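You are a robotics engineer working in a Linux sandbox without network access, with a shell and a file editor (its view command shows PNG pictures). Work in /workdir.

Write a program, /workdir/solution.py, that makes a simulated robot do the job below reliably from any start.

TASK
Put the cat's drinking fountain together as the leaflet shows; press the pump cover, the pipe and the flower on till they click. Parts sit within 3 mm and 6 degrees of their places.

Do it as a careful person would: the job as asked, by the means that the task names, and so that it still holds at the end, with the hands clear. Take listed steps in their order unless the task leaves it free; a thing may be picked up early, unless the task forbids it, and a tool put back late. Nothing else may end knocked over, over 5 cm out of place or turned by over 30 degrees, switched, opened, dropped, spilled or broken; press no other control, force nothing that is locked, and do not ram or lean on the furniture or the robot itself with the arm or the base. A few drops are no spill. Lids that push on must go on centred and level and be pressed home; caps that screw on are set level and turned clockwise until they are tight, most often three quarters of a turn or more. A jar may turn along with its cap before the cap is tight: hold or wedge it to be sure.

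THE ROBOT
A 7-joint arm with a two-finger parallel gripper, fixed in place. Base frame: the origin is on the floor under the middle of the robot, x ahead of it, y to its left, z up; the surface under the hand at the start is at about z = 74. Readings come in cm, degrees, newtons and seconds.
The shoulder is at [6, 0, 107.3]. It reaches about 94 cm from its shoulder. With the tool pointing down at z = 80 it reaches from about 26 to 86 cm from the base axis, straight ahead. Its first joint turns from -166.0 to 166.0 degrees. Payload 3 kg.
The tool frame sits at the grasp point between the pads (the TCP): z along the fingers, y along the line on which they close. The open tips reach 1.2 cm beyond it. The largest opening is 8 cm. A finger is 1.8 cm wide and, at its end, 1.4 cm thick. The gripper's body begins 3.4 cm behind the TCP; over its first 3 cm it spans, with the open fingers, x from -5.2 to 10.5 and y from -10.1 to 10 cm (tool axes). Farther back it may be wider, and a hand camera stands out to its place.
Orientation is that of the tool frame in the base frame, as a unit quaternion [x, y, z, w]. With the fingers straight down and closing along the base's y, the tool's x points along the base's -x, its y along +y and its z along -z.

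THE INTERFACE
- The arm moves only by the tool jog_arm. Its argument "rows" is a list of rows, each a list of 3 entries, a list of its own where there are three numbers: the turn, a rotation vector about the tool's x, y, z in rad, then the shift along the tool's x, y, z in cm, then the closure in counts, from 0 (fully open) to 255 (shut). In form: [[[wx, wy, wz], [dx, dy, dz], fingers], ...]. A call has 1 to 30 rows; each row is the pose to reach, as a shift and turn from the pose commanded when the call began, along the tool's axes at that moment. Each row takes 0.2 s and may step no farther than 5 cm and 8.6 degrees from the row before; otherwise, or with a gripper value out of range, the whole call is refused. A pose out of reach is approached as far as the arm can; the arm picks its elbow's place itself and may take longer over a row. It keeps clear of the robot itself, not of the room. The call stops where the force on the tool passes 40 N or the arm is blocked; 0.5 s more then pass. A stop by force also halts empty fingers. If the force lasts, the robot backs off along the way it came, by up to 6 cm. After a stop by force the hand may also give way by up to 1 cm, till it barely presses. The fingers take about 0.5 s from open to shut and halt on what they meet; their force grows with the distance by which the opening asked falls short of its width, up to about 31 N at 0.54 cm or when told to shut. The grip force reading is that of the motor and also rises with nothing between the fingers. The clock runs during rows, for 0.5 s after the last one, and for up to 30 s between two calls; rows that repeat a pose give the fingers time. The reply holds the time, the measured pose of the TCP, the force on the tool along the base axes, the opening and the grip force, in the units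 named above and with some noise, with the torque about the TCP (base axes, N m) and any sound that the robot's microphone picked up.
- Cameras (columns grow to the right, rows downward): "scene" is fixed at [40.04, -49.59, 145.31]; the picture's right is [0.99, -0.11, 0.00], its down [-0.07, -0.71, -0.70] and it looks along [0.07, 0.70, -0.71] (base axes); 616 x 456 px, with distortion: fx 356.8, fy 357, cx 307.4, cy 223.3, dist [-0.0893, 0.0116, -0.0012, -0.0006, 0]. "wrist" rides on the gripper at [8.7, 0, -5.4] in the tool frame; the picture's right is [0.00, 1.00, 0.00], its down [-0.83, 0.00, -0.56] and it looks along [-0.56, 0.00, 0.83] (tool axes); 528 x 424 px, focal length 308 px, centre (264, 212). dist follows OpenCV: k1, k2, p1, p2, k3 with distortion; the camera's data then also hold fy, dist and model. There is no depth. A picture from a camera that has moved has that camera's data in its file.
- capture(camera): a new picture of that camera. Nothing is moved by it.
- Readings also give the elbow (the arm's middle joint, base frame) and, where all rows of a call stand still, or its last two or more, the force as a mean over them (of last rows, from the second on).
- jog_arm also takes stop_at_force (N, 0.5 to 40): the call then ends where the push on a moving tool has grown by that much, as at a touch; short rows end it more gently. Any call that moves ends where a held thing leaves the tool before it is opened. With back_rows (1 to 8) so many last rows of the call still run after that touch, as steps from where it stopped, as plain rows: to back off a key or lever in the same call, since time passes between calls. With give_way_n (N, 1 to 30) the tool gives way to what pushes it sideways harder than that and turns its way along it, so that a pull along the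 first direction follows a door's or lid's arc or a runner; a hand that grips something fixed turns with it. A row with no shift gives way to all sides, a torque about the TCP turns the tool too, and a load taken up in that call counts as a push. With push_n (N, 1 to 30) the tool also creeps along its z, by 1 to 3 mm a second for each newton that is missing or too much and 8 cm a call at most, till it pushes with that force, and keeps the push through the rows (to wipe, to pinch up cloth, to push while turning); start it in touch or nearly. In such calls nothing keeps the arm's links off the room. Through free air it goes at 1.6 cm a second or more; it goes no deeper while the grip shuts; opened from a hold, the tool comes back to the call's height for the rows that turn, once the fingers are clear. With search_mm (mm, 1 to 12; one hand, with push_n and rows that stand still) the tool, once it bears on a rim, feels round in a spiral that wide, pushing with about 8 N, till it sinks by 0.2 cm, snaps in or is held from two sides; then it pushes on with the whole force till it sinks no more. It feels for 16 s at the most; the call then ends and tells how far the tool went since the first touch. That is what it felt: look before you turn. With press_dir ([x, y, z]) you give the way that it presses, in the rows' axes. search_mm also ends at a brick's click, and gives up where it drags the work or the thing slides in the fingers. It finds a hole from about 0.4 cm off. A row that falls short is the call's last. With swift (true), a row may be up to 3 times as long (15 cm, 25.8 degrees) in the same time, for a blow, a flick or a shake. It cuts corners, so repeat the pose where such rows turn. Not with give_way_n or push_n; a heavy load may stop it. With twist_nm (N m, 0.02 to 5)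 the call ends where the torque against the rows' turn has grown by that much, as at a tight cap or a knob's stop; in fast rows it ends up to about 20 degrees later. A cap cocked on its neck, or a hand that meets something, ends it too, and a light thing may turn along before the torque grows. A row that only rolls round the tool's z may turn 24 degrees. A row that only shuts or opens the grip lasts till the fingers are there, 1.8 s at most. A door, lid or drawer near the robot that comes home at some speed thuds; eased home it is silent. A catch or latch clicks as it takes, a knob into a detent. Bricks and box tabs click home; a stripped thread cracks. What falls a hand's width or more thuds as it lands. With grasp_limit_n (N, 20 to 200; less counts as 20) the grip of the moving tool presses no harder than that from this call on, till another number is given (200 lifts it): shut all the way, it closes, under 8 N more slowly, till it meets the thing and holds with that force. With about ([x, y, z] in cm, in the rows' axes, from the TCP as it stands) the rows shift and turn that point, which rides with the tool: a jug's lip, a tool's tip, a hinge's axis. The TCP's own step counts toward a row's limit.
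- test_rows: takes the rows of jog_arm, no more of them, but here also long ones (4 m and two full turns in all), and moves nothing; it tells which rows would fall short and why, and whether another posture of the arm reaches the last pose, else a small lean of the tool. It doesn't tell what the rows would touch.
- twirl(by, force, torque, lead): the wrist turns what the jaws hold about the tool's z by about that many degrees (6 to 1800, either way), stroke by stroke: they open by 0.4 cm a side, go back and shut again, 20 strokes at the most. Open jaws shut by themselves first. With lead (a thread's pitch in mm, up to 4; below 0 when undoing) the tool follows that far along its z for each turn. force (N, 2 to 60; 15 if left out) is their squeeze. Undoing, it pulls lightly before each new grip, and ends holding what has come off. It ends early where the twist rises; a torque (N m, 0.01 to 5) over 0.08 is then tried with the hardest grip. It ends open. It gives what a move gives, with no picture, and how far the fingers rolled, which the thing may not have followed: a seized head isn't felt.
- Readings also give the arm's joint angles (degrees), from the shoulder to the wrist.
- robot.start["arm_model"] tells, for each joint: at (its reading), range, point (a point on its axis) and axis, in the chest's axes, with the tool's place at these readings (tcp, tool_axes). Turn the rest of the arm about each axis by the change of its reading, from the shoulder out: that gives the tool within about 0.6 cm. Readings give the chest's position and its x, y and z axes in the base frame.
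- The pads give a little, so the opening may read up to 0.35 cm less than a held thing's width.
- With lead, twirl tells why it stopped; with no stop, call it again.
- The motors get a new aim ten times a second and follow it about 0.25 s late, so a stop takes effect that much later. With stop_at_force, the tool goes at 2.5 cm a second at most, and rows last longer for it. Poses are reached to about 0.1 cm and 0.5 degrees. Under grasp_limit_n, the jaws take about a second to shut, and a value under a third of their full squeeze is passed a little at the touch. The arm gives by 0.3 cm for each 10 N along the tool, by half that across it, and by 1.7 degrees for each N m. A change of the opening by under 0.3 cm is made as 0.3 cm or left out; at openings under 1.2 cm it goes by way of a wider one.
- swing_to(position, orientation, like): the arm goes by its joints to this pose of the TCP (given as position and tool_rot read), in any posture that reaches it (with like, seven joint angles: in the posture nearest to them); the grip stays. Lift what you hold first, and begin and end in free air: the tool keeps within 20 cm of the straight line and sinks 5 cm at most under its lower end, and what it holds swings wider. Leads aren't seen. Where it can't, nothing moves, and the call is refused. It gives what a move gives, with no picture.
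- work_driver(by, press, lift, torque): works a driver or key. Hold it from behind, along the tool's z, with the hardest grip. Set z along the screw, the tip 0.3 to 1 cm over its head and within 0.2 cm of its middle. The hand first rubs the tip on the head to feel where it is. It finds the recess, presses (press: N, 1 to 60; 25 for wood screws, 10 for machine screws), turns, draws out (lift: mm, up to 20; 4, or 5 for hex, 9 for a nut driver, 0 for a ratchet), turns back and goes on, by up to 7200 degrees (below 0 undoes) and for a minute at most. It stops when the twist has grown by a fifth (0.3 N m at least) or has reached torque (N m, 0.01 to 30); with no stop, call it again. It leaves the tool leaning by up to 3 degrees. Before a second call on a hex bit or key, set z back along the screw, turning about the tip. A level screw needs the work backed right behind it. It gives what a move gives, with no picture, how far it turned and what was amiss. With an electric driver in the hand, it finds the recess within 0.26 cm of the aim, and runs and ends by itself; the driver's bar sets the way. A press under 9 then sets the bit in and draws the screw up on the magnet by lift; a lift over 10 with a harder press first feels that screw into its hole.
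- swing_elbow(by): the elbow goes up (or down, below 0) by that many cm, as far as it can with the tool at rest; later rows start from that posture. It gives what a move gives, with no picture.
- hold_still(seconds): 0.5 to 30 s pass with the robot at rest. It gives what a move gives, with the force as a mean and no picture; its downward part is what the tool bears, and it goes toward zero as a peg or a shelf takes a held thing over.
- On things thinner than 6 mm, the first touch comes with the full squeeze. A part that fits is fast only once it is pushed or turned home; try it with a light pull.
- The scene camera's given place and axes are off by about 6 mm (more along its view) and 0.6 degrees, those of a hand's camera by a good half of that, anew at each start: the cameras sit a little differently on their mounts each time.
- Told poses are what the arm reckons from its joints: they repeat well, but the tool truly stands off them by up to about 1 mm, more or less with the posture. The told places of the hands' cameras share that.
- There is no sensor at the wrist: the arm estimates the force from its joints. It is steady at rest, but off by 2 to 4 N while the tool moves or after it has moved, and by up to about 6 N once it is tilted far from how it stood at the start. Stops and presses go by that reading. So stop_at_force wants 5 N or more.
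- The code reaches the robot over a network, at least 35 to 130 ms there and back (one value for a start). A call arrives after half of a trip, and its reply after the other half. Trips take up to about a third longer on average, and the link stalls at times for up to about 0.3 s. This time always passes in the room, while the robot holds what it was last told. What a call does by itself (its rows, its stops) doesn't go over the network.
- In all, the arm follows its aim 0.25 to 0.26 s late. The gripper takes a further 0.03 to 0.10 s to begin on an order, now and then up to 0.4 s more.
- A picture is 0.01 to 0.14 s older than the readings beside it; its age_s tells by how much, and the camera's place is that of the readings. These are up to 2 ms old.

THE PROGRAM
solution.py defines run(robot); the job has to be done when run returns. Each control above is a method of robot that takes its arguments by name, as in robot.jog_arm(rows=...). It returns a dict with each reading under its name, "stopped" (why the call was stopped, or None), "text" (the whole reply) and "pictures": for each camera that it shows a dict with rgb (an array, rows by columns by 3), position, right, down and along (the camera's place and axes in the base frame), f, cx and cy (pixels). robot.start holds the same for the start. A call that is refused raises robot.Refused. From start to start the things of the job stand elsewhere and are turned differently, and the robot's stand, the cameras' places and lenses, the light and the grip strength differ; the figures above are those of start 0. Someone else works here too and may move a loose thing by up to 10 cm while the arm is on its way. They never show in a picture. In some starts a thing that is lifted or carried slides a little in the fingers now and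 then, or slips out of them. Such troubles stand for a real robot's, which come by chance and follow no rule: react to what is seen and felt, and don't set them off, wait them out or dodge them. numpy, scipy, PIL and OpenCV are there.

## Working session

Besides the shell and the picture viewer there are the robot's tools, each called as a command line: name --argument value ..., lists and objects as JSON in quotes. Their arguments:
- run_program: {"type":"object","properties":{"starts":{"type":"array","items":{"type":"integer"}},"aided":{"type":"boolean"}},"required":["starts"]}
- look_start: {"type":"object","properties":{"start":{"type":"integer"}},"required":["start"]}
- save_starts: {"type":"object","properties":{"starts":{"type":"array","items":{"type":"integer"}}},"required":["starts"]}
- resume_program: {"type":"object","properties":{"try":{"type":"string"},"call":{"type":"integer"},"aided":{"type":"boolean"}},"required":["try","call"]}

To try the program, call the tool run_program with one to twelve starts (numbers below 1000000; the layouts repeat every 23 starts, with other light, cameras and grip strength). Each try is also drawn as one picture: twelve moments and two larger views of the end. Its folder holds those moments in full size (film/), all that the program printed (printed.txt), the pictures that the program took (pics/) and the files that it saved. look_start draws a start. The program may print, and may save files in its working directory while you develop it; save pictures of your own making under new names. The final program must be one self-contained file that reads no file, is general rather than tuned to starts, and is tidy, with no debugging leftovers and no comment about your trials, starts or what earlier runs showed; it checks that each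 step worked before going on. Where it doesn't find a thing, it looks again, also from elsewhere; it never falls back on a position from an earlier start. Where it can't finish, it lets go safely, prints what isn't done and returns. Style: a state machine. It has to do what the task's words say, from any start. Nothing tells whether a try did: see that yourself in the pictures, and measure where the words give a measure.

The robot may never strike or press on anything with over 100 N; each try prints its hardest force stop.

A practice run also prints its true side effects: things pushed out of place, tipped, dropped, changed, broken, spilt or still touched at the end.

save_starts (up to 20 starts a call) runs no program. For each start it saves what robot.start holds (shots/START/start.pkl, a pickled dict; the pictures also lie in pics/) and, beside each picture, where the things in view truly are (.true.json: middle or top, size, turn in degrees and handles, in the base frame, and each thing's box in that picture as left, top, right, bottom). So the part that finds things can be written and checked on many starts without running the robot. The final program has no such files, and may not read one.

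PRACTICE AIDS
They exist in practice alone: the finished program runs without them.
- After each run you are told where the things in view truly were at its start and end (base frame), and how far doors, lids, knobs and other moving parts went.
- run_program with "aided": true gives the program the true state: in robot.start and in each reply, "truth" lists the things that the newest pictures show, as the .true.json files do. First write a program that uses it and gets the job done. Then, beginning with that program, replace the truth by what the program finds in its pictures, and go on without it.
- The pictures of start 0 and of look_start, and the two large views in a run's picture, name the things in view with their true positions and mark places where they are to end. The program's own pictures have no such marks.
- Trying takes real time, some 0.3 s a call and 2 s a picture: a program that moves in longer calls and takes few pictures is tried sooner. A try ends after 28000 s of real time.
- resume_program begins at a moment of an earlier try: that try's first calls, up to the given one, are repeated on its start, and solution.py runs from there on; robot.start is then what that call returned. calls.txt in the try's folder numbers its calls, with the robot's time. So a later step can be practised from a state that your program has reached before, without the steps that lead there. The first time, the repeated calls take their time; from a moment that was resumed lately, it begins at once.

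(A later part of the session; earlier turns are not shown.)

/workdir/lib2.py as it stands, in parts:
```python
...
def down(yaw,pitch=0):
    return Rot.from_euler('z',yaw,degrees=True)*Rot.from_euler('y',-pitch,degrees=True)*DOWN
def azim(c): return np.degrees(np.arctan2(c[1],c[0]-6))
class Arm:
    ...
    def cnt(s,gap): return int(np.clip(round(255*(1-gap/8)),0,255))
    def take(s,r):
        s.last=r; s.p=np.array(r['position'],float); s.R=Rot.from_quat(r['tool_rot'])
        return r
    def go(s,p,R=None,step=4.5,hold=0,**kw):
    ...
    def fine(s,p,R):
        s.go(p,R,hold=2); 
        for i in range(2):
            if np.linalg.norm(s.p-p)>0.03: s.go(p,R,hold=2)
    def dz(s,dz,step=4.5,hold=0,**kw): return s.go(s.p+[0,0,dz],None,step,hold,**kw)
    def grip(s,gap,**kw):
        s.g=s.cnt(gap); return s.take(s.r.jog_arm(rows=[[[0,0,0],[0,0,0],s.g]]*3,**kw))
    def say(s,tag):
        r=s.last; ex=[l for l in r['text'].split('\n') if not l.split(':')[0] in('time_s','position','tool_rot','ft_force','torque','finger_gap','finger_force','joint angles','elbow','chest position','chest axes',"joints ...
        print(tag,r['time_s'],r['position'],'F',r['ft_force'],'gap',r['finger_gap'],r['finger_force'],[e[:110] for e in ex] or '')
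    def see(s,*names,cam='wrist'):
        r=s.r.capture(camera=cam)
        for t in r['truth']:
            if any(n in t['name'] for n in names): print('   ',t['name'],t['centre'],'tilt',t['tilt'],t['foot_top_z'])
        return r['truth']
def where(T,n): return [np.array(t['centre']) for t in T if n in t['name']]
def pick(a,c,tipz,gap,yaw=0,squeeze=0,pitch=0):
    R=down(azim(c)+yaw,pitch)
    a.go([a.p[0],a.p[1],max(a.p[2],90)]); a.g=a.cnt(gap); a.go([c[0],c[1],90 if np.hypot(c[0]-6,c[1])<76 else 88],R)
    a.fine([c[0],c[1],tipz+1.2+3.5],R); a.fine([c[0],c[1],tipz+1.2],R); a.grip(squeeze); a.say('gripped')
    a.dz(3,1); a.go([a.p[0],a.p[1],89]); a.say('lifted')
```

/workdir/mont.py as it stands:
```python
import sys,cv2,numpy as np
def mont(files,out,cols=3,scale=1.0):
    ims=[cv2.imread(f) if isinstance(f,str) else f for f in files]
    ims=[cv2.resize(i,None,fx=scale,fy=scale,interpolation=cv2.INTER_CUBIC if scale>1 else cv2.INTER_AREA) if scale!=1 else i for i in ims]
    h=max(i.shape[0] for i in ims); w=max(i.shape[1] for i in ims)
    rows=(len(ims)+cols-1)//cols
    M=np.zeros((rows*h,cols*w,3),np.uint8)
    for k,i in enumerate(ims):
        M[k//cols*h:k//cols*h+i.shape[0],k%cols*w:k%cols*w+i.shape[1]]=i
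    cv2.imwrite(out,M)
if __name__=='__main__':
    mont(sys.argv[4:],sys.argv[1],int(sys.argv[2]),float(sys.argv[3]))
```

View /workdir/pics/ov.png

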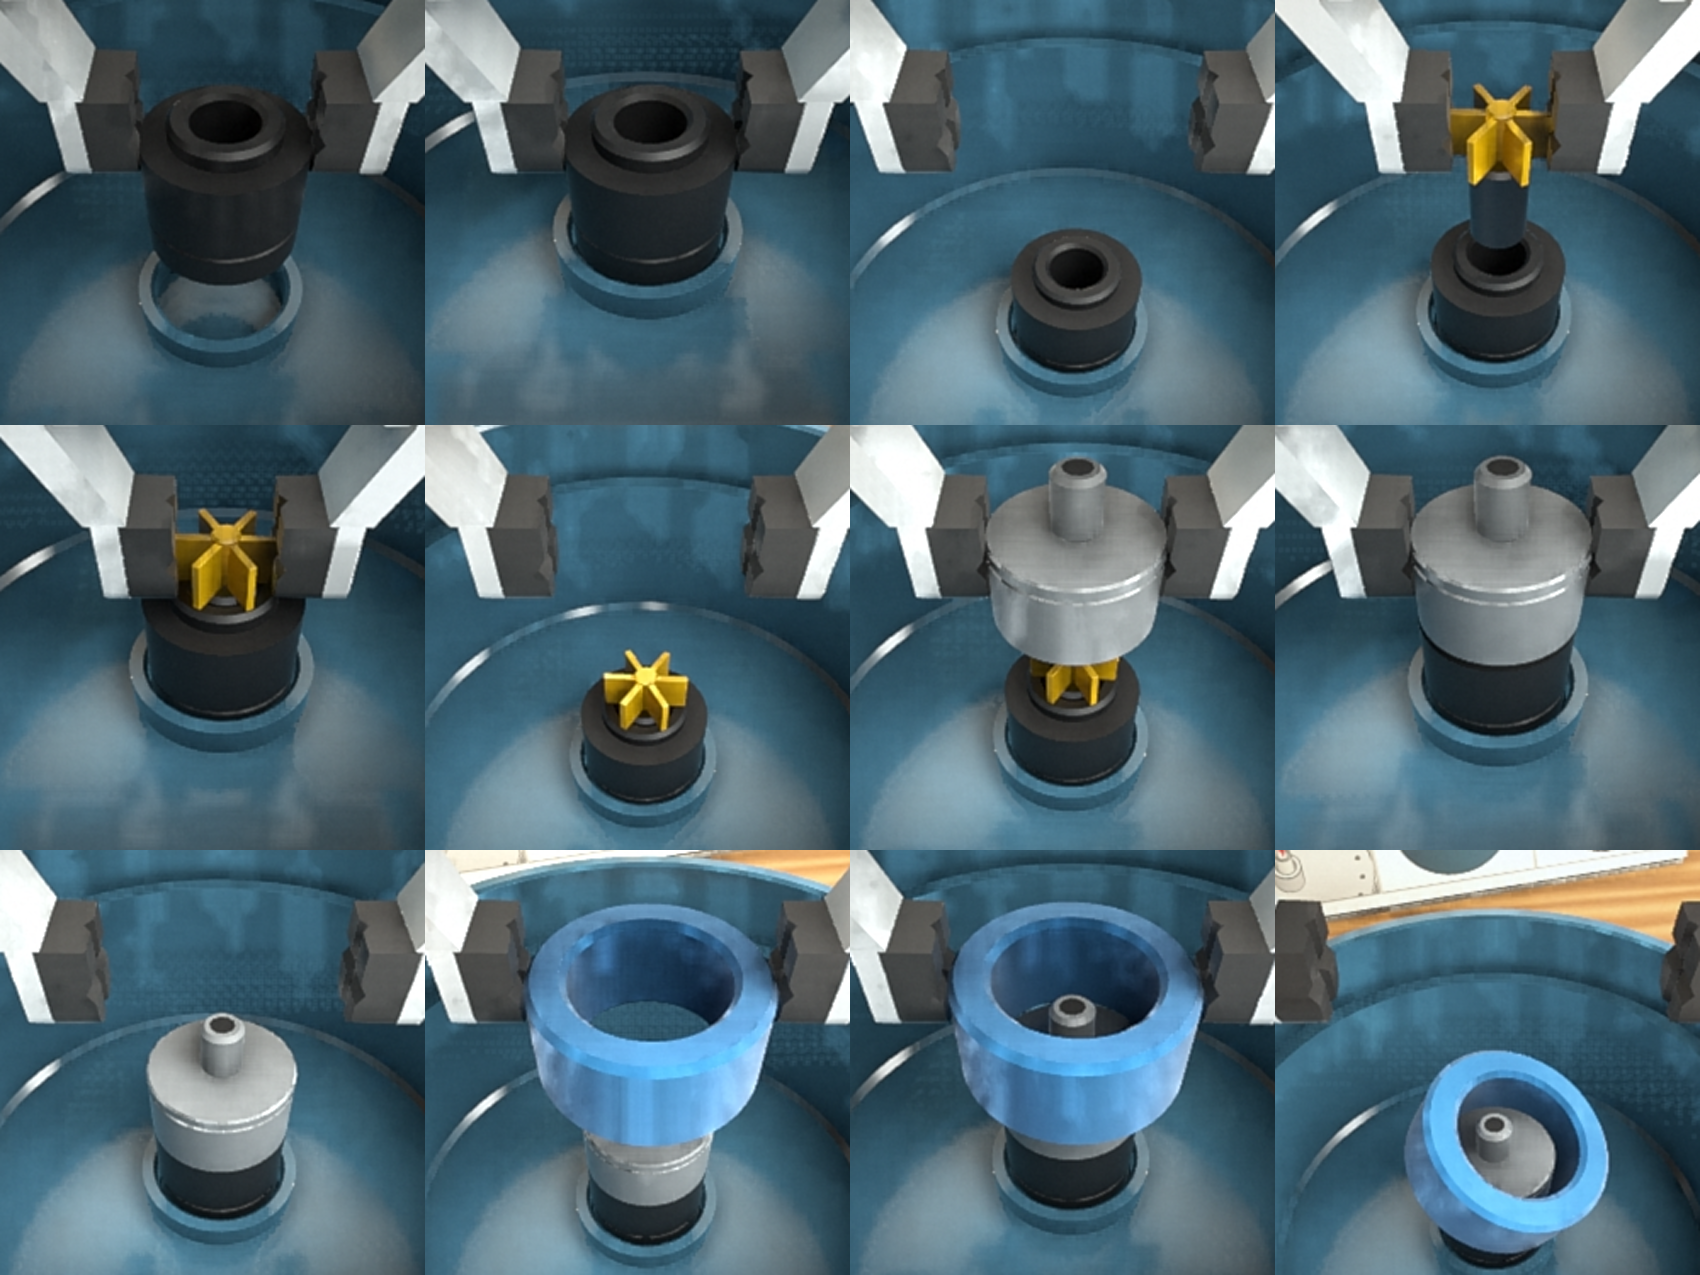

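```bash
cd /workdir; cat > mech2.py <<'E'
def press(a,n=6,zmin=78.5):
    for i in range(n):
        a.dz(-0.3,0.1,hold=2,stop_at_force=25); a.say('press')
        if 'heard' in a.last['text'] or a.p[2]<zmin or a.last['ft_force'][2]>30: break
def run(robot):
    a=Arm(robot)
    B=np.array([58.36,-19.23]); RB=down(azim(B))
    pick(a,np.array([76.1,-8.7]),75.5,7,squeeze=4.95)
    a.go([B[0],B[1],88],RB); a.fine([B[0],B[1],82.3],RB); a.see('foam')
    a.grip(5.3); a.say('eased'); a.see('foam')
    a.go([B[0],B[1],78.55],RB,step=0.2,hold=2,stop_at_force=5); a.say('down'); a.see('pump','foam')
    a.grip(6.5); a.say('open'); a.dz(4); a.see('pump','foam')
    pick(a,np.array([82.5,15.7]),78.8,4)
    a.go([B[0],B[1],89],RB); a.fine([B[0],B[1],87],RB); a.see('pipe','cover')
    a.go([B[0],B[1],84],RB,step=0.2,hold=2,stop_at_force=6); a.say('down'); a.see('pipe','cover')
    press(a)
    a.grip(4); a.say('open'); a.dz(4); a.see('pipe','cover')
    pick(a,np.array([50.9,-44.4]),75.3,4.2); a.see('tray')
    a.go([B[0],B[1],90],RB); a.fine([B[0],B[1],88.5],RB); a.see('pipe','tray')
    a.go([B[0],B[1],81],RB,step=0.2,hold=2,stop_at_force=6); a.say('down'); a.see('pipe','tray')
    a.grip(4); a.say('open'); a.dz(8); T=a.see('pipe','tray')
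    print([t for t in T if 'tray' in t['name']])
E
cat lib2.py mech2.py > solution.py
```

```text
(no output)
```

resume_program --try "runs/008_start5" --call 66 --aided true

```text
start 5: the program ran to its end; ended at 175 s after 69 calls; force stops 0; side effects: none; picture: runs/009_start5/film.png
truly, at the start (base frame, cm): fountain basin middle [58.3, -19.2, 77.9], turned -100.0 degrees; fountain pump middle [55.8, 23.1, 75.6], turned 155.0 degrees; pump impeller middle [45.3, 13.5, 75.6], turned 16.0 degrees; foam ring middle [76.1, -8.7, 75.1], turned -171.0 degrees; filter tray middle [50.9, -44.4, 75.0], turned -171.0 degrees; carbon filter middle [67.2, -60.9, 74.7], turned -53.0 degrees; carbon filter middle [49.6, -65.0, 74.7], turned 45.0 degrees; drinking dish middle [62.6, 3.4, 75.4], turned -104.0 degrees; pump cover middle [68.2, -46.0, 75.5], turned 153.0 degrees; riser pipe middle [82.5, 15.7, 77.7], turned -130.0 degrees; flower spout middle [67.1, -39.1, 75.2], turned 178.0 degrees
truly, at the end (base frame, cm): fountain basin middle [58.3, -19.2, 77.9], turned -100.0 degrees; foam ring middle [76.1, -8.8, 75.1], turned -171.0 degrees; filter tray middle [58.4, -19.3, 80.6], turned -146.0 degrees; carbon filter middle [49.6, -65.0, 74.7], turned 45.0 degrees; drinking dish middle [62.6, 3.4, 75.4], turned -104.0 degrees; riser pipe middle [58.3, -19.3, 82.4], turned -161.0 degrees; flower spout middle [67.1, -39.1, 75.2], turned 178.0 degrees; leaflet middle [91.5, -21.2, 87.3], turned -92.0 degrees
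p 5.35 0.1 
    foam ring [76.1, -8.8, 75.1] tilt 0 [74.0, 76.2]
down 114.6 [58.39, -19.24, 78.58] F [0.8, -0.2, 0.9] gap 5.35 0.0 
    fountain pump [58.4, -19.3, 76.2] tilt 0 [74.6, 77.8]
    pump impeller [58.3, -19.3, 77.2] tilt 0 [75.6, 78.8]
    foam ring [76.1, -8.8, 75.1] tilt 0 [74.0, 76.2]
    pump cover [58.4, -19.3, 79.0] tilt 0 [77.4, 80.5]
open 116.0 [58.39, -19.24, 78.58] F [0.8, -0.2, 1.0] gap 6.54 0.0 
    fountain pump [58.4, -19.3, 76.2] tilt 0 [74.6, 77.8]
    pump impeller [58.3, -19.3, 77.2] tilt 0 [75.6, 78.8]
    foam ring [76.1, -8.8, 75.1] tilt 0 [74.0, 76.2]
    pump cover [58.4, -19.3, 79.0] tilt 0 [77.4, 80.5]
gripped 128.5 [82.43, 15.71, 80.07] F [0.2, 1.7, 0.8] gap 1.54 34.3 
lifted 130.6 [82.4, 15.72, 88.9] F [0.2, 1.0, -0.3] gap 1.54 33.9 
    pump cover [58.4, -19.3, 79.0] tilt 0 [77.4, 80.5]
    riser pipe [58.4, -19.3, 84.6] tilt 1 [81.5, 87.7]
down 139.9 [58.42, -19.24, 84.91] F [0.6, 1.0, 3.2] gap 1.54 33.9 ['stopped in row 13: the force on the tool changed by as much as was asked; the commanded pose now lies on the r']
    pump cover [58.4, -19.3, 79.0] tilt 0 [77.4, 80.5]
    riser pipe [58.4, -19.3, 82.5] tilt 1 [79.4, 85.7]
press 141.5 [58.42, -19.25, 84.89] F [-0.2, 0.7, 7.2] gap 1.54 33.8 
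press 143.0 [58.43, -19.24, 84.88] F [-1.0, 0.9, 14.4] gap 1.54 34.2 
press 144.6 [58.42, -19.22, 84.75] F [-3.4, 1.9, 19.7] gap 1.54 33.8 ['heard: snap']
open 146.5 [58.49, -19.28, 84.76] F [-0.1, 1.0, 0.7] gap 4.03 0.0 
    pump cover [58.3, -19.3, 79.0] tilt 0 [77.4, 80.5]
    riser pipe [58.3, -19.3, 82.4] tilt 0 [79.3, 85.5]
gripped 158.4 [50.9, -44.3, 76.45] F [-0.3, 0.7, 1.7] gap 2.66 34.2 
lifted 160.9 [50.87, -44.33, 89.02] F [0.5, 0.4, -0.8] gap 2.66 34.0 
    filter tray [50.9, -44.4, 87.6] tilt 0 [86.6, 88.6]
    filter tray [58.5, -19.3, 87.0] tilt 1 [85.9, 88.1]
    riser pipe [58.3, -19.3, 82.4] tilt 0 [79.3, 85.5]
down 172.1 [58.36, -19.21, 83.89] F [-0.5, 1.3, 2.4] gap 2.66 33.8 ['stopped in row 25: the force on the tool changed by as much as was asked; the commanded pose now lies on the r']
    filter tray [58.5, -19.3, 82.5] tilt 1 [81.2, 83.7]
    riser pipe [58.3, -19.3, 82.4] tilt 0 [79.3, 85.5]
open 173.5 [58.37, -19.21, 83.89] F [-0.1, 0.7, 2.3] gap 3.95 0.0 
    filter tray [58.4, -19.3, 80.6] tilt 0 [79.6, 81.6]
    riser pipe [58.3, -19.3, 82.4] tilt 0 [79.3, 85.5]
[{'name': 'filter tray', 'centre': [58.4, -19.3, 80.6], 'size': [16.5, 16.5, 2.0], 'yaw': -146.0, 'tilt': 0, 'foot_top_z': [79.6, 81.6]}]
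```

```bash
cd /workdir; head -6 runs/009_start5/printed.txt; head -20 runs/009_start5/calls.txt | tr '\n' ';'; cat > mech3.py <<'E'
def run(robot):
    a=Arm(robot)
    c=np.array([76.1,-8.7]); R=down(azim(c))
    a.go([a.p[0],a.p[1],90]); a.g=a.cnt(7); a.go([c[0],c[1],90],R); a.fine([c[0],c[1],80],R); a.fine([c[0],c[1],76.7],R)
    for gap in (5.4,5.3,5.2,5.1,5.0,4.8,4.5):
        a.grip(gap); a.say('grip %s'%gap); a.take(robot.hold_still(seconds=0.5)); a.say('  held'); a.dz(0.6,0.3,hold=2); a.say('  up'); a.see('foam'); a.fine([c[0],c[1],76.7],R); a.grip(6.5)
E
cat lib2.py mech3.py > solution.py
```

```text
gripped 100.7 [76.11, -8.67, 76.7] F [0.6, 0.7, 2.0] gap 4.79 1.8 ['stopped in row 2: the held thing left the tool; the commanded pose is now the measured one']
lifted 103.5 [76.1, -8.68, 88.95] F [0.2, -0.5, 0.0] gap 4.93 0.1 
    foam ring [76.1, -8.8, 75.1] tilt 0 [74.0, 76.2]
eased 109.8 [58.33, -19.24, 82.25] F [0.1, -0.4, 0.9] gap 5.35 0.1 
    foam ring [76.1, -8.8, 75.1] tilt 0 [74.0, 76.2]
down 114.6 [58.39, -19.24, 78.58] F [0.8, -0.2, 0.9] gap 5.35 0.0 
1 0.8 s jog_arm;2 5.9 s jog_arm;3 8.0 s jog_arm;4 9.1 s jog_arm;5 10.3 s jog_arm;6 11.4 s jog_arm;7 12.6 s jog_arm;8 13.7 s jog_arm;9 15.1 s jog_arm;10 16.2 s jog_arm;11 17.2 s jog_arm;12 19.7 s jog_arm;13 21.1 s jog_arm;14 22.2 s jog_arm;15 23.4 s jog_arm;16 23.4 s capture;17 26.9 s jog_arm;18 27.2 s capture;19 28.5 s jog_arm;20 29.3 s jog_arm;
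```

resume_program --try "runs/008_start5" --call 66 --aided true

```text
start 5: the program ran to its end; ended at 157 s after 62 calls; force stops 0; side effects: none; picture: runs/010_start5/film.png
truly, at the start (base frame, cm): fountain basin middle [58.3, -19.2, 77.9], turned -100.0 degrees; fountain pump middle [55.8, 23.1, 75.6], turned 155.0 degrees; pump impeller middle [45.3, 13.5, 75.6], turned 16.0 degrees; foam ring middle [76.1, -8.7, 75.1], turned -171.0 degrees; filter tray middle [50.9, -44.4, 75.0], turned -171.0 degrees; carbon filter middle [67.2, -60.9, 74.7], turned -53.0 degrees; carbon filter middle [49.6, -65.0, 74.7], turned 45.0 degrees; drinking dish middle [62.6, 3.4, 75.4], turned -104.0 degrees; pump cover middle [68.2, -46.0, 75.5], turned 153.0 degrees; riser pipe middle [82.5, 15.7, 77.7], turned -130.0 degrees; flower spout middle [67.1, -39.1, 75.2], turned 178.0 degrees
truly, at the end (base frame, cm): fountain basin middle [58.3, -19.2, 77.9], turned -100.0 degrees; fountain pump middle [58.4, -19.3, 76.2], turned 110.0 degrees; foam ring middle [76.1, -8.8, 75.1], turned -170.0 degrees; filter tray middle [50.9, -44.4, 75.0], turned -171.0 degrees; carbon filter middle [49.6, -65.0, 74.7], turned 45.0 degrees; drinking dish middle [62.6, 3.4, 75.4], turned -104.0 degrees; pump cover middle [58.4, -19.3, 79.0], turned 169.0 degrees; riser pipe middle [82.5, 15.7, 77.7], turned -130.0 degrees; leaflet middle [91.5, -21.2, 87.3], turned -92.0 degrees; drying stand middle [79.8, 17.9, 75.1], turned 140.0 degrees
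grip 5.4 98.8 [76.13, -8.78, 76.68] F [-0.3, 0.7, 2.0] gap 5.42 0.1 ['stopped in row 3: the held thing left the tool; the commanded pose is now the measured one']
  held 99.8 [76.12, -8.78, 76.68] F [-0.2, 0.5, 2.2] gap 5.42 0.5 
  up 101.2 [76.12, -8.77, 77.26] F [0.2, 0.5, -0.5] gap 5.42 0.9 
    foam ring [76.1, -8.8, 75.7] tilt 0 [74.6, 76.8]
grip 5.3 107.0 [76.13, -8.76, 76.84] F [-0.2, 0.0, 1.1] gap 5.21 0.8 ['stopped in row 2: the held thing left the tool; the commanded pose is now the measured one']
  held 108.1 [76.13, -8.76, 76.84] F [-0.4, 0.1, 0.6] gap 5.21 0.4 
  up 109.4 [76.12, -8.75, 77.38] F [-0.1, 0.4, -0.7] gap 5.21 0.5 
    foam ring [76.1, -8.8, 75.7] tilt 0 [74.6, 76.8]
grip 5.2 115.3 [76.08, -8.67, 76.7] F [0.0, -0.2, 1.8] gap 5.08 1.5 ['stopped in row 3: the held thing left the tool; the commanded pose is now the measured one']
  held 116.4 [76.09, -8.68, 76.7] F [0.0, 0.0, 2.0] gap 5.08 0.7 
  up 117.7 [76.1, -8.69, 77.32] F [-0.7, -0.2, -1.0] gap 5.08 0.6 
    foam ring [76.1, -8.7, 75.7] tilt 0 [74.6, 76.8]
grip 5.1 123.9 [76.07, -8.78, 76.75] F [1.2, 0.5, 2.4] gap 5.11 0.7 ['stopped in row 3: the held thing left the tool; the commanded pose is now the measured one']
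  held 124.9 [76.07, -8.78, 76.75] F [0.9, 0.4, 2.0] gap 5.11 1.1 
  up 126.3 [76.07, -8.78, 77.35] F [-0.3, 0.1, 1.1] gap 5.11 1.0 
    foam ring [76.1, -8.8, 75.7] tilt 0 [74.6, 76.8]
grip 5.0 132.4 [76.07, -8.76, 76.56] F [1.4, -0.3, 1.3] gap 5.0 0.1 ['stopped in row 3: the held thing left the tool; the commanded pose is now the measured one']
  held 133.4 [76.09, -8.75, 76.58] F [1.4, -0.4, 1.7] gap 5.0 0.8 
  up 134.8 [76.1, -8.74, 77.17] F [0.9, 0.6, -0.1] gap 5.0 1.0 
    foam ring [76.1, -8.8, 75.7] tilt 0 [74.6, 76.8]
grip 4.8 140.9 [76.08, -8.76, 76.72] F [0.6, 1.0, 1.4] gap 4.83 1.5 
  held 142.0 [76.08, -8.76, 76.72] F [0.8, 1.0, 1.5] gap 4.83 1.7 
  up 143.5 [76.06, -8.78, 77.34] F [0.3, 0.7, -0.7] gap 4.83 1.2 
    foam ring [76.1, -8.8, 75.7] tilt 0 [74.6, 76.8]
grip 4.5 149.7 [76.09, -8.75, 76.73] F [1.6, 0.7, 2.6] gap 4.51 2.3 
  held 150.7 [76.09, -8.75, 76.73] F [1.8, 0.8, 2.6] gap 4.51 1.8 
  up 152.0 [76.1, -8.76, 77.25] F [0.2, 0.9, 0.5] gap 4.51 1.7 
    foam ring [76.1, -8.8, 75.6] tilt 0 [74.5, 76.7]
```

```bash
cd /workdir; cat > mech3.py <<'E'
def run(robot):
    a=Arm(robot)
    c=np.array([76.1,-8.7]); R=down(azim(c))
    a.go([a.p[0],a.p[1],90]); a.g=a.cnt(7); a.go([c[0],c[1],90],R); a.fine([c[0],c[1],80.2],R); a.fine([c[0],c[1],76.7],R)
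    for k in range(3):
        a.grip(4.95); a.say('grip')
        a.dz(3,1); a.say('up'); a.see('foam')
        a.dz(9); a.say('up'); a.see('foam')
        a.fine([c[0],c[1],76.7],R) if a.last['finger_force']>0.5 else (a.grip(7),a.fine([c[0],c[1],76.7],R)); a.grip(7)
E
cat lib2.py mech3.py > solution.py
```

```text
(no output)
```

resume_program --try "runs/008_start5" --call 66 --aided true

```text
start 5: the program ran to its end; ended at 125 s after 34 calls; force stops 0; side effects: none; picture: runs/011_start5/film.png
truly, at the start (base frame, cm): fountain basin middle [58.3, -19.2, 77.9], turned -100.0 degrees; fountain pump middle [55.8, 23.1, 75.6], turned 155.0 degrees; pump impeller middle [45.3, 13.5, 75.6], turned 16.0 degrees; foam ring middle [76.1, -8.7, 75.1], turned -171.0 degrees; filter tray middle [50.9, -44.4, 75.0], turned -171.0 degrees; carbon filter middle [67.2, -60.9, 74.7], turned -53.0 degrees; carbon filter middle [49.6, -65.0, 74.7], turned 45.0 degrees; drinking dish middle [62.6, 3.4, 75.4], turned -104.0 degrees; pump cover middle [68.2, -46.0, 75.5], turned 153.0 degrees; riser pipe middle [82.5, 15.7, 77.7], turned -130.0 degrees; flower spout middle [67.1, -39.1, 75.2], turned 178.0 degrees
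truly, at the end (base frame, cm): fountain basin middle [58.3, -19.2, 77.9], turned -100.0 degrees; fountain pump middle [58.4, -19.3, 76.2], turned 110.0 degrees; foam ring middle [76.1, -8.7, 75.1], turned -171.0 degrees; filter tray middle [50.9, -44.4, 75.0], turned -171.0 degrees; carbon filter middle [49.6, -65.0, 74.7], turned 45.0 degrees; drinking dish middle [62.6, 3.4, 75.4], turned -104.0 degrees; pump cover middle [58.4, -19.3, 79.0], turned 169.0 degrees; riser pipe middle [82.5, 15.7, 77.7], turned -130.0 degrees; flower spout middle [67.1, -39.1, 75.2], turned 178.0 degrees; leaflet middle [91.5, -21.2, 87.3], turned -92.0 degrees; drying stand middle [79.8, 17.9, 75.1], turned 140.0 degrees
grip 100.8 [76.11, -8.71, 76.65] F [0.4, 0.1, 1.0] gap 4.93 0.0 ['stopped in row 2: the held thing left the tool; the commanded pose is now the measured one']
up 102.1 [76.05, -8.74, 79.64] F [-0.5, 0.5, -0.2] gap 4.97 0.7 
    foam ring [76.1, -8.8, 78.1] tilt 0 [77.0, 79.2]
up 103.1 [76.05, -8.71, 88.66] F [-0.4, 0.8, 0.5] gap 4.97 1.0 
    foam ring [76.1, -8.8, 87.1] tilt 0 [86.0, 88.2]
grip 108.3 [76.11, -8.72, 76.73] F [-0.7, -0.1, 2.1] gap 4.83 1.2 ['stopped in row 3: the held thing left the tool; the commanded pose is now the measured one']
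up 109.5 [76.06, -8.75, 79.76] F [0.6, 0.2, 0.4] gap 4.83 1.3 
    foam ring [76.1, -8.8, 78.2] tilt 0 [77.1, 79.3]
up 110.4 [76.03, -8.71, 88.65] F [0.6, 0.6, 0.3] gap 4.83 1.9 
    foam ring [76.0, -8.8, 87.0] tilt 0 [85.9, 88.1]
grip 117.2 [76.17, -8.68, 76.7] F [0.4, 0.0, 1.3] gap 4.97 1.3 ['stopped in row 3: the held thing left the tool; the commanded pose is now the measured one']
up 118.3 [76.13, -8.72, 79.66] F [0.5, -0.1, -0.2] gap 4.97 0.2 
    foam ring [76.1, -8.7, 78.1] tilt 0 [77.0, 79.2]
up 119.3 [76.15, -8.72, 88.74] F [0.2, -0.6, -0.1] gap 4.97 0.6 
    foam ring [76.1, -8.8, 87.1] tilt 0 [86.0, 88.3]
```

```bash
cd /workdir; cat > mech2.py <<'E'
def press(a,n=6,zmin=78.5):
    for i in range(n):
        a.dz(-0.3,0.1,hold=2,stop_at_force=25); a.say('press')
        if 'heard' in a.last['text'] or a.p[2]<zmin or a.last['ft_force'][2]>30: break
def run(robot):
    a=Arm(robot)
    B=np.array([58.36,-19.23]); RB=down(azim(B))
    c=np.array([76.1,-8.72]); R=down(azim(c))
    a.go([a.p[0],a.p[1],90]); a.g=a.cnt(7); a.go([c[0],c[1],90],R); a.fine([c[0],c[1],80.2],R); a.fine([c[0],c[1],76.75],R)
    a.grip(4.95); a.grip(4.95); a.say('grip'); a.dz(3,1); a.dz(9)
    a.go([B[0],B[1],88],RB); a.fine([B[0],B[1],82.3],RB); a.see('foam')
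    a.grip(5.35); a.say('eased'); a.grip(5.35); a.say('eased'); a.see('foam')
    a.go([B[0],B[1],78.55],RB,step=0.2,hold=2,stop_at_force=5); a.say('down'); a.see('fountain pump','foam')
    a.grip(6.5); a.say('open'); a.dz(4); a.see('fountain pump','foam')
    pick(a,np.array([82.5,15.7]),78.8,4)
    a.go([B[0],B[1],89],RB); a.fine([B[0],B[1],87],RB)
    a.go([B[0],B[1],84],RB,step=0.2,hold=2,stop_at_force=6)
    press(a)
    a.grip(4); a.dz(4); a.see('pipe','cover')
    pick(a,np.array([50.9,-44.4]),75.4,4.2)
    B=np.array([58.25,-19.2])
    a.go([B[0],B[1],90],RB); a.fine([B[0],B[1],88.5],RB); a.see('pipe','tray')
    a.go([B[0],B[1],81],RB,step=0.2,hold=2,stop_at_force=6); a.say('down'); a.see('pipe','tray')
    a.grip(4); a.say('open'); a.dz(8); T=a.see('pipe','tray')
E
cat lib2.py mech2.py > solution.py
```

```text
(no output)
```

resume_program --try "runs/008_start5" --call 66 --aided true

```text
start 5: the program ran to its end; ended at 176 s after 69 calls; force stops 0; side effects: none; picture: runs/012_start5/film.png
truly, at the start (base frame, cm): fountain basin middle [58.3, -19.2, 77.9], turned -100.0 degrees; fountain pump middle [55.8, 23.1, 75.6], turned 155.0 degrees; pump impeller middle [45.3, 13.5, 75.6], turned 16.0 degrees; foam ring middle [76.1, -8.7, 75.1], turned -171.0 degrees; filter tray middle [50.9, -44.4, 75.0], turned -171.0 degrees; carbon filter middle [67.2, -60.9, 74.7], turned -53.0 degrees; carbon filter middle [49.6, -65.0, 74.7], turned 45.0 degrees; drinking dish middle [62.6, 3.4, 75.4], turned -104.0 degrees; pump cover middle [68.2, -46.0, 75.5], turned 153.0 degrees; riser pipe middle [82.5, 15.7, 77.7], turned -130.0 degrees; flower spout middle [67.1, -39.1, 75.2], turned 178.0 degrees
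truly, at the end (base frame, cm): fountain basin middle [58.3, -19.2, 77.9], turned -100.0 degrees; filter tray middle [58.3, -19.3, 80.6], turned -147.0 degrees; carbon filter middle [49.6, -65.0, 74.7], turned 45.0 degrees; drinking dish middle [62.6, 3.4, 75.4], turned -104.0 degrees; riser pipe middle [58.3, -19.2, 82.4], turned -161.0 degrees; flower spout middle [67.1, -39.1, 75.2], turned 178.0 degrees; leaflet middle [91.5, -21.2, 87.3], turned -92.0 degrees
grip 102.3 [76.1, -8.77, 76.82] F [1.2, 0.9, 2.1] gap 4.93 1.3 
    foam ring [58.4, -19.3, 80.5] tilt 0 [79.4, 81.6]
eased 111.1 [58.36, -19.24, 82.24] F [0.3, -0.4, 1.6] gap 5.35 0.6 
eased 112.3 [58.36, -19.24, 82.24] F [0.2, -0.4, 1.6] gap 5.35 0.4 
    foam ring [58.5, -19.3, 80.2] tilt 7 [78.6, 81.7]
down 114.3 [58.34, -19.23, 81.25] F [0.0, 0.1, 2.9] gap 5.49 5.0 ['stopped in row 7: the force on the tool changed by as much as was asked; the commanded pose now lies on the ro']
    fountain pump [58.4, -19.2, 76.2] tilt 0 [74.6, 77.8]
    foam ring [58.5, -19.3, 79.3] tilt 10 [77.6, 81.0]
open 115.7 [58.34, -19.23, 81.25] F [0.1, 0.0, 2.6] gap 6.47 0.0 
    fountain pump [58.4, -19.2, 76.2] tilt 0 [74.6, 77.8]
    foam ring [58.5, -19.3, 79.2] tilt 10 [77.5, 80.9]
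gripped 128.4 [82.48, 15.69, 79.94] F [-0.5, 0.8, 1.3] gap 1.54 34.1 
lifted 130.5 [82.43, 15.74, 88.94] F [0.0, 0.3, 0.9] gap 1.54 34.3 
press 141.4 [58.43, -19.29, 84.78] F [-1.7, 1.9, 8.9] gap 1.54 33.2 
press 142.9 [58.42, -19.3, 84.77] F [-1.6, 2.4, 15.4] gap 1.54 34.2 
press 144.5 [58.45, -19.27, 84.65] F [-2.8, 2.9, 20.4] gap 1.54 33.7 ['heard: snap']
    pump cover [58.3, -19.2, 79.0] tilt 0 [77.4, 80.5]
    riser pipe [58.3, -19.2, 82.4] tilt 0 [79.3, 85.5]
gripped 158.1 [50.92, -44.42, 76.58] F [-0.3, 0.0, 1.6] gap 2.66 34.2 
lifted 160.4 [50.82, -44.35, 88.94] F [-0.3, -0.3, -1.0] gap 2.66 34.4 
    filter tray [58.3, -19.2, 86.9] tilt 1 [85.8, 88.0]
    riser pipe [58.3, -19.2, 82.4] tilt 0 [79.3, 85.5]
down 174.1 [58.27, -19.25, 82.21] F [0.4, -0.8, 3.0] gap 2.62 34.2 ['stopped in row 7: the force on the tool changed by as much as was asked; the commanded pose now lies on the ro']
    filter tray [58.3, -19.3, 80.6] tilt 0 [79.6, 81.6]
    riser pipe [58.3, -19.2, 82.4] tilt 0 [79.3, 85.5]
open 175.5 [58.27, -19.25, 82.21] F [0.9, -0.7, 2.4] gap 3.95 0.0 
    filter tray [58.3, -19.3, 80.6] tilt 0 [79.6, 81.6]
    riser pipe [58.3, -19.2, 82.4] tilt 0 [79.3, 85.5]
```

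```bash
cd /workdir; cat > mech2.py <<'E'
def run(robot):
    a=Arm(robot)
    B=np.array([58.36,-19.23]); RB=down(azim(B))
    c=np.array([76.1,-8.74]); R=down(azim(c))
    a.go([a.p[0],a.p[1],90]); a.g=a.cnt(7); a.go([c[0],c[1],90],R); a.fine([c[0],c[1],80.2],R); a.fine([c[0],c[1],76.65],R)
    a.grip(5.8); a.say('pre'); a.grip(5.3); a.say('grip'); a.grip(5.3); a.say('grip'); a.dz(3,1); a.dz(9)
    a.go([B[0],B[1],88],RB); a.fine([B[0],B[1],82.3],RB); a.see('foam')
    a.go([B[0],B[1],78.55],RB,step=0.2,hold=2,stop_at_force=5); a.say('down'); a.see('fountain pump','foam')
    a.grip(6.5); a.say('open'); a.dz(4); a.see('fountain pump','foam')
E
cat lib2.py mech2.py > solution.py
```

```text
(no output)
```

resume_program --try "runs/008_start5" --call 66 --aided true

```text
start 5: the program ran to its end; ended at 116 s after 23 calls; force stops 0; side effects: none; picture: runs/013_start5/film.png
truly, at the start (base frame, cm): fountain basin middle [58.3, -19.2, 77.9], turned -100.0 degrees; fountain pump middle [55.8, 23.1, 75.6], turned 155.0 degrees; pump impeller middle [45.3, 13.5, 75.6], turned 16.0 degrees; foam ring middle [76.1, -8.7, 75.1], turned -171.0 degrees; filter tray middle [50.9, -44.4, 75.0], turned -171.0 degrees; carbon filter middle [67.2, -60.9, 74.7], turned -53.0 degrees; carbon filter middle [49.6, -65.0, 74.7], turned 45.0 degrees; drinking dish middle [62.6, 3.4, 75.4], turned -104.0 degrees; pump cover middle [68.2, -46.0, 75.5], turned 153.0 degrees; riser pipe middle [82.5, 15.7, 77.7], turned -130.0 degrees; flower spout middle [67.1, -39.1, 75.2], turned 178.0 degrees
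truly, at the end (base frame, cm): fountain basin middle [58.3, -19.2, 77.9], turned -100.0 degrees; fountain pump middle [58.3, -19.2, 76.2], turned 109.0 degrees; foam ring middle [58.3, -19.3, 76.5], turned 177.0 degrees; filter tray middle [50.9, -44.4, 75.0], turned -171.0 degrees; drinking dish middle [62.6, 3.4, 75.4], turned -104.0 degrees; pump cover middle [58.3, -19.2, 79.0], turned 169.0 degrees; riser pipe middle [82.5, 15.7, 77.7], turned -130.0 degrees; flower spout middle [67.1, -39.1, 75.2], turned 178.0 degrees; leaflet middle [91.5, -21.2, 87.3], turned -92.0 degrees; drying stand middle [79.8, 17.9, 75.1], turned 140.0 degrees
pre 100.8 [76.12, -8.75, 76.65] F [0.6, 0.8, 1.3] gap 5.77 0.1 
grip 102.0 [76.12, -8.75, 76.68] F [0.8, 0.5, 1.6] gap 5.32 1.3 
grip 103.1 [76.12, -8.75, 76.67] F [0.5, 0.9, 2.3] gap 5.32 0.4 
    foam ring [58.3, -19.3, 80.7] tilt 0 [79.6, 81.8]
down 114.0 [58.39, -19.19, 80.96] F [0.3, 1.3, 1.6] gap 5.35 1.8 ['stopped in row 9: the force on the tool changed by as much as was asked; the commanded pose now lies on the ro']
    fountain pump [58.3, -19.2, 76.2] tilt 0 [74.6, 77.8]
    foam ring [58.4, -19.2, 79.6] tilt 1 [78.4, 80.7]
open 115.2 [58.39, -19.19, 80.95] F [0.5, 0.9, 0.7] gap 6.44 0.0 
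    fountain pump [58.3, -19.2, 76.2] tilt 0 [74.6, 77.8]
    foam ring [58.3, -19.3, 76.5] tilt 0 [75.4, 77.6]
```

```bash
cd /workdir; cat > mech2.py <<'E'
def run(robot):
    a=Arm(robot)
    B=np.array([58.36,-19.23,0]); RB=down(azim(B))
    c=np.array([76.1,-8.74,0]); R=down(azim(c)); c=c+R.apply([0,2.2,0]); B=B+RB.apply([0,2.2,0])
    a.go([a.p[0],a.p[1],90]); a.g=a.cnt(2); a.go([c[0],c[1],90],R); a.fine([c[0],c[1],80.2],R); a.fine([c[0],c[1],76.8],R)
    a.grip(0); a.say('grip'); a.grip(0); a.say('grip'); a.see('foam'); a.dz(3,1); a.dz(9)
    a.go([B[0],B[1],88],RB); a.fine([B[0],B[1],83],RB); a.see('foam')
    a.go([B[0],B[1],78.55],RB,step=0.2,hold=2,stop_at_force=5); a.say('down'); a.see('fountain pump','foam'); a.dz(0.1)
    a.grip(1.6); a.say('open'); a.dz(4); a.see('fountain pump','foam')
E
cat lib2.py mech2.py > solution.py
```

```text
(no output)
```

resume_program --try "runs/008_start5" --call 66 --aided true

```text
start 5: the program ran to its end; ended at 114 s after 24 calls; force stops 0; side effects: none; picture: runs/014_start5/film.png
truly, at the start (base frame, cm): fountain basin middle [58.3, -19.2, 77.9], turned -100.0 degrees; fountain pump middle [55.8, 23.1, 75.6], turned 155.0 degrees; pump impeller middle [45.3, 13.5, 75.6], turned 16.0 degrees; foam ring middle [76.1, -8.7, 75.1], turned -171.0 degrees; filter tray middle [50.9, -44.4, 75.0], turned -171.0 degrees; carbon filter middle [67.2, -60.9, 74.7], turned -53.0 degrees; carbon filter middle [49.6, -65.0, 74.7], turned 45.0 degrees; drinking dish middle [62.6, 3.4, 75.4], turned -104.0 degrees; pump cover middle [68.2, -46.0, 75.5], turned 153.0 degrees; riser pipe middle [82.5, 15.7, 77.7], turned -130.0 degrees; flower spout middle [67.1, -39.1, 75.2], turned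 178.0 degrees
truly, at the end (base frame, cm): fountain basin middle [58.3, -19.2, 77.9], turned -100.0 degrees; fountain pump middle [58.4, -19.3, 76.2], turned 110.0 degrees; foam ring middle [58.6, -18.7, 79.6], turned 172.0 degrees; filter tray middle [50.9, -44.4, 75.0], turned -171.0 degrees; carbon filter middle [49.6, -65.0, 74.7], turned 45.0 degrees; drinking dish middle [62.6, 3.4, 75.4], turned -104.0 degrees; pump cover middle [58.4, -19.3, 79.0], turned 169.0 degrees; riser pipe middle [82.5, 15.7, 77.7], turned -130.0 degrees; flower spout middle [67.1, -39.1, 75.2], turned 178.0 degrees; leaflet middle [91.5, -21.2, 87.3], turned -92.0 degrees; drying stand middle [79.8, 17.9, 75.1], turned 140.0 degrees
grip 101.0 [76.3, -6.6, 76.77] F [1.3, 0.8, 1.7] gap 0.42 34.0 
grip 102.2 [76.3, -6.6, 76.77] F [1.2, 0.9, 1.8] gap 0.38 33.6 
    foam ring [76.1, -8.9, 75.1] tilt 1 [74.0, 76.3]
    foam ring [58.4, -19.4, 81.5] tilt 4 [80.2, 82.8]
down 110.8 [59.13, -17.15, 82.95] F [-1.0, 0.6, 1.6] gap 0.42 34.0 ['stopped in row 3: the force on the tool changed by as much as was asked; the commanded pose now lies on the ro']
    fountain pump [58.4, -19.3, 76.2] tilt 0 [74.6, 77.8]
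    foam ring [58.3, -19.4, 81.5] tilt 5 [80.1, 82.9]
open 113.0 [59.14, -17.17, 83.08] F [0.1, 0.3, 1.5] gap 1.61 0.0 
    fountain pump [58.4, -19.3, 76.2] tilt 0 [74.6, 77.8]
    foam ring [58.6, -18.7, 79.6] tilt 29 [77.0, 82.2]
```

```bash
cd /workdir; cat > mech4.py <<'E'
def press(a,n=6,zmin=78.5):
    for i in range(n):
        a.dz(-0.3,0.1,hold=2,stop_at_force=25); a.say('press')
        if 'heard' in a.last['text'] or a.p[2]<zmin or a.last['ft_force'][2]>30: break
def run(robot):
    a=Arm(robot)
    B=np.array([58.3,-19.23]); RB=down(azim(B))
    pick(a,np.array([82.5,15.7]),78.8,4)
    a.go([B[0],B[1],89],RB); a.fine([B[0],B[1],87],RB)
    a.go([B[0],B[1],84],RB,step=0.2,hold=2,stop_at_force=6)
    a.take(robot.jog_arm(rows=[[[0,0,0],[0,0,0],255]]*10,push_n=26)); a.say('push')
    a.grip(4); a.dz(4); a.see('pipe','cover')
    pick(a,np.array([50.9,-44.4]),75.4,4.2)
    B=np.array([58.25,-19.2])
    a.go([B[0],B[1],90],RB); a.fine([B[0],B[1],88.5],RB)
    a.go([B[0],B[1],81],RB,step=0.2,hold=2,stop_at_force=6); a.say('down')
    a.grip(4); a.dz(8); T=a.see('tray')
    t=[t for t in T if 'tray' in t['name']][0]
    for k,c in enumerate(([49.6,-65.0],[67.2,-60.9])):
        w=t['yaw']+180*k; W=np.array(t['centre'][:2])+4.4*np.array([np.cos(np.radians(w)),np.sin(np.radians(w))])
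        c=np.array(c)
        if k==1:
            R=down(azim(c),26); a.go([a.p[0],a.p[1],92]); a.g=a.cnt(6); u=np.array([np.cos(np.radians(azim(c))),np.sin(np.radians(azim(c))),0])
            P=np.r_[c,75.9]-u*0.5
            a.go(P+[0,0,14],R); a.say('above'); print(a.last['joint angles']); a.fine(P+[0,0,3],R); a.say('near'); print(P,a.last['joint angles']); a.go(P,R,step=0.3,hold=2,stop_at_force=8); a.say('at'); print(a.last['joint angles'],a.last['elbow']);  a.grip(0); a.say('grip'); a.dz(4,1); a.see('carbon')
            c=np.array([50.9,-44.4]); R=down(azim(c),26); a.go(np.r_[c,80],R); a.go(np.r_[c,75.5],R,step=0.2,stop_at_force=6); a.say('set'); a.grip(6); a.dz(4); T=a.see('carbon'); c=min(where(T,'carbon'),key=lambda q:np.linalg.norm(q[:2]-c))
        pick(a,c,74.85,6)
        yw=(w-azim(B)+90)%180-90; R=down(azim(B)+yw)
        a.go([W[0],W[1],90],R); a.fine([W[0],W[1],84],R); a.see('carbon')
        a.go([W[0],W[1],81],R,step=0.2,hold=2,stop_at_force=6); a.say('down'); a.grip(5.2); a.dz(8); a.see('carbon','tray')
    pick(a,np.array([62.6,3.4]),75.6,4.2); a.see('dish')
    a.go([B[0],B[1],91],RB); a.fine([B[0],B[1],89],RB); a.see('dish')
    a.go([B[0],B[1],82],RB,step=0.2,hold=2,stop_at_force=6); a.say('down')
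    a.grip(4); a.dz(6); a.see('dish','pipe')
    pick(a,np.array([67.1,-39.1]),75.75,4); a.see('flower')
    B=np.array([58.3,-19.23])
    a.go([B[0],B[1],91],RB); a.fine([B[0],B[1],89.5],RB); a.see('flower')
    a.go([B[0],B[1],85],RB,step=0.2,hold=2,stop_at_force=6); a.say('down'); a.see('flower')
    press(a); a.grip(4); a.dz(4); a.see('flower','dish','pipe')
E
cat lib2.py mech4.py > solution.py
```

```text
(no output)
```

resume_program --try "runs/013_start5" --call 89 --aided true

```text
start 5: the program ran to its end; ended at 305 s after 141 calls; force stops 0; side effects: none; picture: runs/015_start5/film.png
truly, at the start (base frame, cm): fountain basin middle [58.3, -19.2, 77.9], turned -100.0 degrees; fountain pump middle [55.8, 23.1, 75.6], turned 155.0 degrees; pump impeller middle [45.3, 13.5, 75.6], turned 16.0 degrees; foam ring middle [76.1, -8.7, 75.1], turned -171.0 degrees; filter tray middle [50.9, -44.4, 75.0], turned -171.0 degrees; carbon filter middle [67.2, -60.9, 74.7], turned -53.0 degrees; carbon filter middle [49.6, -65.0, 74.7], turned 45.0 degrees; drinking dish middle [62.6, 3.4, 75.4], turned -104.0 degrees; pump cover middle [68.2, -46.0, 75.5], turned 153.0 degrees; riser pipe middle [82.5, 15.7, 77.7], turned -130.0 degrees; flower spout middle [67.1, -39.1, 75.2], turned 178.0 degrees
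truly, at the end (base frame, cm): fountain basin middle [58.3, -19.2, 77.9], turned -100.0 degrees; drinking dish middle [58.3, -19.2, 82.6], turned -127.0 degrees; flower spout middle [58.3, -19.3, 85.5], turned -167.0 degrees; leaflet middle [91.5, -21.2, 87.3], turned -92.0 degrees
78.8] tilt 0 [78.0, 79.5]
set 222.3 [50.96, -44.4, 75.89] F [-0.5, 0.0, 2.3] gap 4.23 33.6 ['stopped in row 23: the force on the tool changed by as much as was asked; the commanded pose now lies on the r']
    carbon filter [51.3, -44.8, 74.7] tilt 0 [74.0, 75.5]
gripped 233.0 [51.31, -44.77, 76.04] F [0.0, 0.5, 1.1] gap 4.23 33.5 
lifted 235.3 [51.3, -44.69, 88.98] F [1.5, -0.3, 0.8] gap 4.23 33.7 
    carbon filter [61.9, -16.8, 82.7] tilt 0 [81.9, 83.4]
    carbon filter [54.5, -21.9, 80.7] tilt 0 [80.0, 81.5]
down 244.6 [61.97, -16.77, 82.11] F [-0.1, 0.2, 2.6] gap 4.2 33.4 ['stopped in row 12: the force on the tool changed by as much as was asked; the commanded pose now lies on the r']
    filter tray [58.3, -19.3, 80.6] tilt 0 [79.6, 81.6]
    carbon filter [62.0, -16.8, 80.8] tilt 1 [80.0, 81.6]
    carbon filter [54.4, -21.9, 80.7] tilt 0 [80.0, 81.5]
gripped 257.8 [62.67, 3.34, 76.82] F [0.7, 0.9, 1.6] gap 2.94 34.5 
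lifted 260.3 [62.58, 3.37, 89.03] F [1.2, -0.6, -1.4] gap 2.94 33.6 
    drinking dish [62.5, 3.3, 87.6] tilt 0 [86.2, 89.0]
    drinking dish [58.1, -19.2, 87.6] tilt 0 [86.2, 89.1]
down 269.6 [58.28, -19.2, 87.73] F [-0.8, 1.4, 2.6] gap 2.94 34.4 ['stopped in row 9: the force on the tool changed by as much as was asked; the commanded pose now lies on the ro']
    drinking dish [58.2, -19.2, 82.6] tilt 0 [81.2, 84.0]
    riser pipe [58.3, -19.3, 82.4] tilt 0 [79.3, 85.5]
gripped 282.8 [67.11, -39.1, 76.95] F [1.2, 0.8, 1.5] gap 2.13 34.1 
lifted 285.3 [67.09, -39.13, 89.02] F [0.5, 0.9, -0.1] gap 2.13 34.5 
    flower spout [66.9, -39.0, 87.3] tilt 0 [86.1, 88.5]
    flower spout [58.1, -19.2, 87.8] tilt 0 [86.6, 89.0]
down 292.8 [58.4, -19.2, 88.43] F [1.4, 0.6, 2.4] gap 2.13 34.2 ['stopped in row 9: the force on the tool changed by as much as was asked; the commanded pose now lies on the ro']
    flower spout [58.2, -19.2, 86.7] tilt 0 [85.5, 87.9]
press 294.4 [58.33, -19.24, 88.39] F [1.9, 0.7, 5.1] gap 2.13 34.0 
press 296.0 [58.3, -19.26, 87.88] F [-0.2, 0.8, 1.9] gap 2.13 33.5 
press 297.5 [58.29, -19.2, 87.54] F [0.9, 0.8, 1.4] gap 2.13 33.7 
press 299.1 [58.39, -19.23, 87.36] F [0.4, 0.1, 5.8] gap 2.13 33.3 
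press 300.6 [58.4, -19.25, 87.34] F [-0.1, 0.8, 10.3] gap 2.13 33.7 
press 302.2 [58.49, -19.29, 87.23] F [0.1, 0.0, 13.7] gap 2.13 34.2 ['heard: snap']
    drinking dish [58.3, -19.2, 82.6] tilt 0 [81.2, 84.0]
    riser pipe [58.3, -19.3, 82.4] tilt 0 [79.3, 85.5]
    flower spout [58.3, -19.3, 85.5] tilt 0 [84.3, 86.7]
```

```bash
cd /workdir; head -34 runs/015_start5/printed.txt; python3 - <<'E'
import cv2,glob
from mont import mont
f=sorted(glob.glob('runs/015_start5/pics/*wrist.png'))[1:]
print(len(f))
f=[f[i] for i in (0,1,2,4,6,7,8,9,10,12,13,14)]
mont([cv2.imread(x)[::-1,::-1] for x in f],'pics/ov.png',4,0.85)
E
```

```text
gripped 128.2 [82.44, 15.72, 79.99] F [0.8, 0.5, 1.5] gap 1.54 34.0 
lifted 130.2 [82.42, 15.69, 89.1] F [-0.3, -0.6, 0.6] gap 1.54 33.9 
push 142.1 [58.49, -19.27, 84.69] F [-3.6, 1.7, 25.6] gap 1.54 34.4 ['heard: snap']
    pump cover [58.4, -19.3, 79.0] tilt 0 [77.4, 80.5]
    riser pipe [58.4, -19.3, 82.4] tilt 0 [79.3, 85.5]
gripped 155.9 [50.86, -44.4, 76.66] F [0.4, 0.4, 1.0] gap 2.66 34.1 
lifted 158.4 [50.89, -44.39, 88.96] F [0.1, 0.7, 0.2] gap 2.66 33.6 
down 173.4 [58.28, -19.25, 82.27] F [-0.7, 0.4, 2.4] gap 2.62 34.2 ['stopped in row 6: the force on the tool changed by as much as was asked; the commanded pose now lies on the ro']
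    filter tray [58.3, -19.3, 80.6] tilt 0 [79.6, 81.6]
gripped 187.8 [49.62, -65.01, 75.99] F [0.2, 0.8, 1.2] gap 4.23 33.7 
lifted 190.1 [49.62, -65.03, 88.95] F [0.5, -0.4, 0.4] gap 4.23 34.1 
    carbon filter [54.6, -21.8, 82.8] tilt 1 [82.0, 83.6]
down 199.6 [54.66, -21.78, 82.33] F [-0.6, -0.2, 1.3] gap 4.23 34.0 ['stopped in row 12: the force on the tool changed by as much as was asked; the commanded pose now lies on the r']
    filter tray [58.4, -19.3, 80.6] tilt 0 [79.6, 81.6]
    carbon filter [54.5, -21.9, 80.7] tilt 0 [80.0, 81.5]
above 205.4 [66.86, -60.53, 90.02] F [-0.5, 1.6, 1.3] gap 6.02 0.1 
[-53.6, 60.3, 14.4, 59.6, -17.8, 35.9, 7.9]
near 209.3 [66.83, -60.63, 78.88] F [0.4, 0.5, 0.8] gap 6.02 0.1 
[ 66.845579   -60.54731636  75.9       ] [-51.6, 73.9, 12.0, 50.9, -17.4, 30.6, 7.1]
at 212.2 [66.88, -60.51, 75.9] F [-1.3, 0.1, 1.6] gap 6.02 0.0 
[-50.8, 78.9, 11.6, 45.9, -17.0, 30.5, 6.5] [27.89, -24.2, 105.37]
grip 213.6 [66.9, -60.48, 75.89] F [0.1, -0.8, 1.7] gap 4.23 33.7 
    carbon filter [67.3, -60.9, 78.8] tilt 0 [78.0, 79.5]
set 222.3 [50.96, -44.4, 75.89] F [-0.5, 0.0, 2.3] gap 4.23 33.6 ['stopped in row 23: the force on the tool changed by as much as was asked; the commanded pose now lies on the r']
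    carbon filter [51.3, -44.8, 74.7] tilt 0 [74.0, 75.5]
gripped 233.0 [51.31, -44.77, 76.04] F [0.0, 0.5, 1.1] gap 4.23 33.5 
lifted 235.3 [51.3, -44.69, 88.98] F [1.5, -0.3, 0.8] gap 4.23 33.7 
    carbon filter [61.9, -16.8, 82.7] tilt 0 [81.9, 83.4]
    carbon filter [54.5, -21.9, 80.7] tilt 0 [80.0, 81.5]
down 244.6 [61.97, -16.77, 82.11] F [-0.1, 0.2, 2.6] gap 4.2 33.4 ['stopped in row 12: the force on the tool changed by as much as was asked; the commanded pose now lies on the r']
    filter tray [58.3, -19.3, 80.6] tilt 0 [79.6, 81.6]
    carbon filter [62.0, -16.8, 80.8] tilt 1 [80.0, 81.6]
    carbon filter [54.4, -21.9, 80.7] tilt 0 [80.0, 81.5]
gripped 257.8 [62.67, 3.34, 76.82] F [0.7, 0.9, 1.6] gap 2.94 34.5 
15
```

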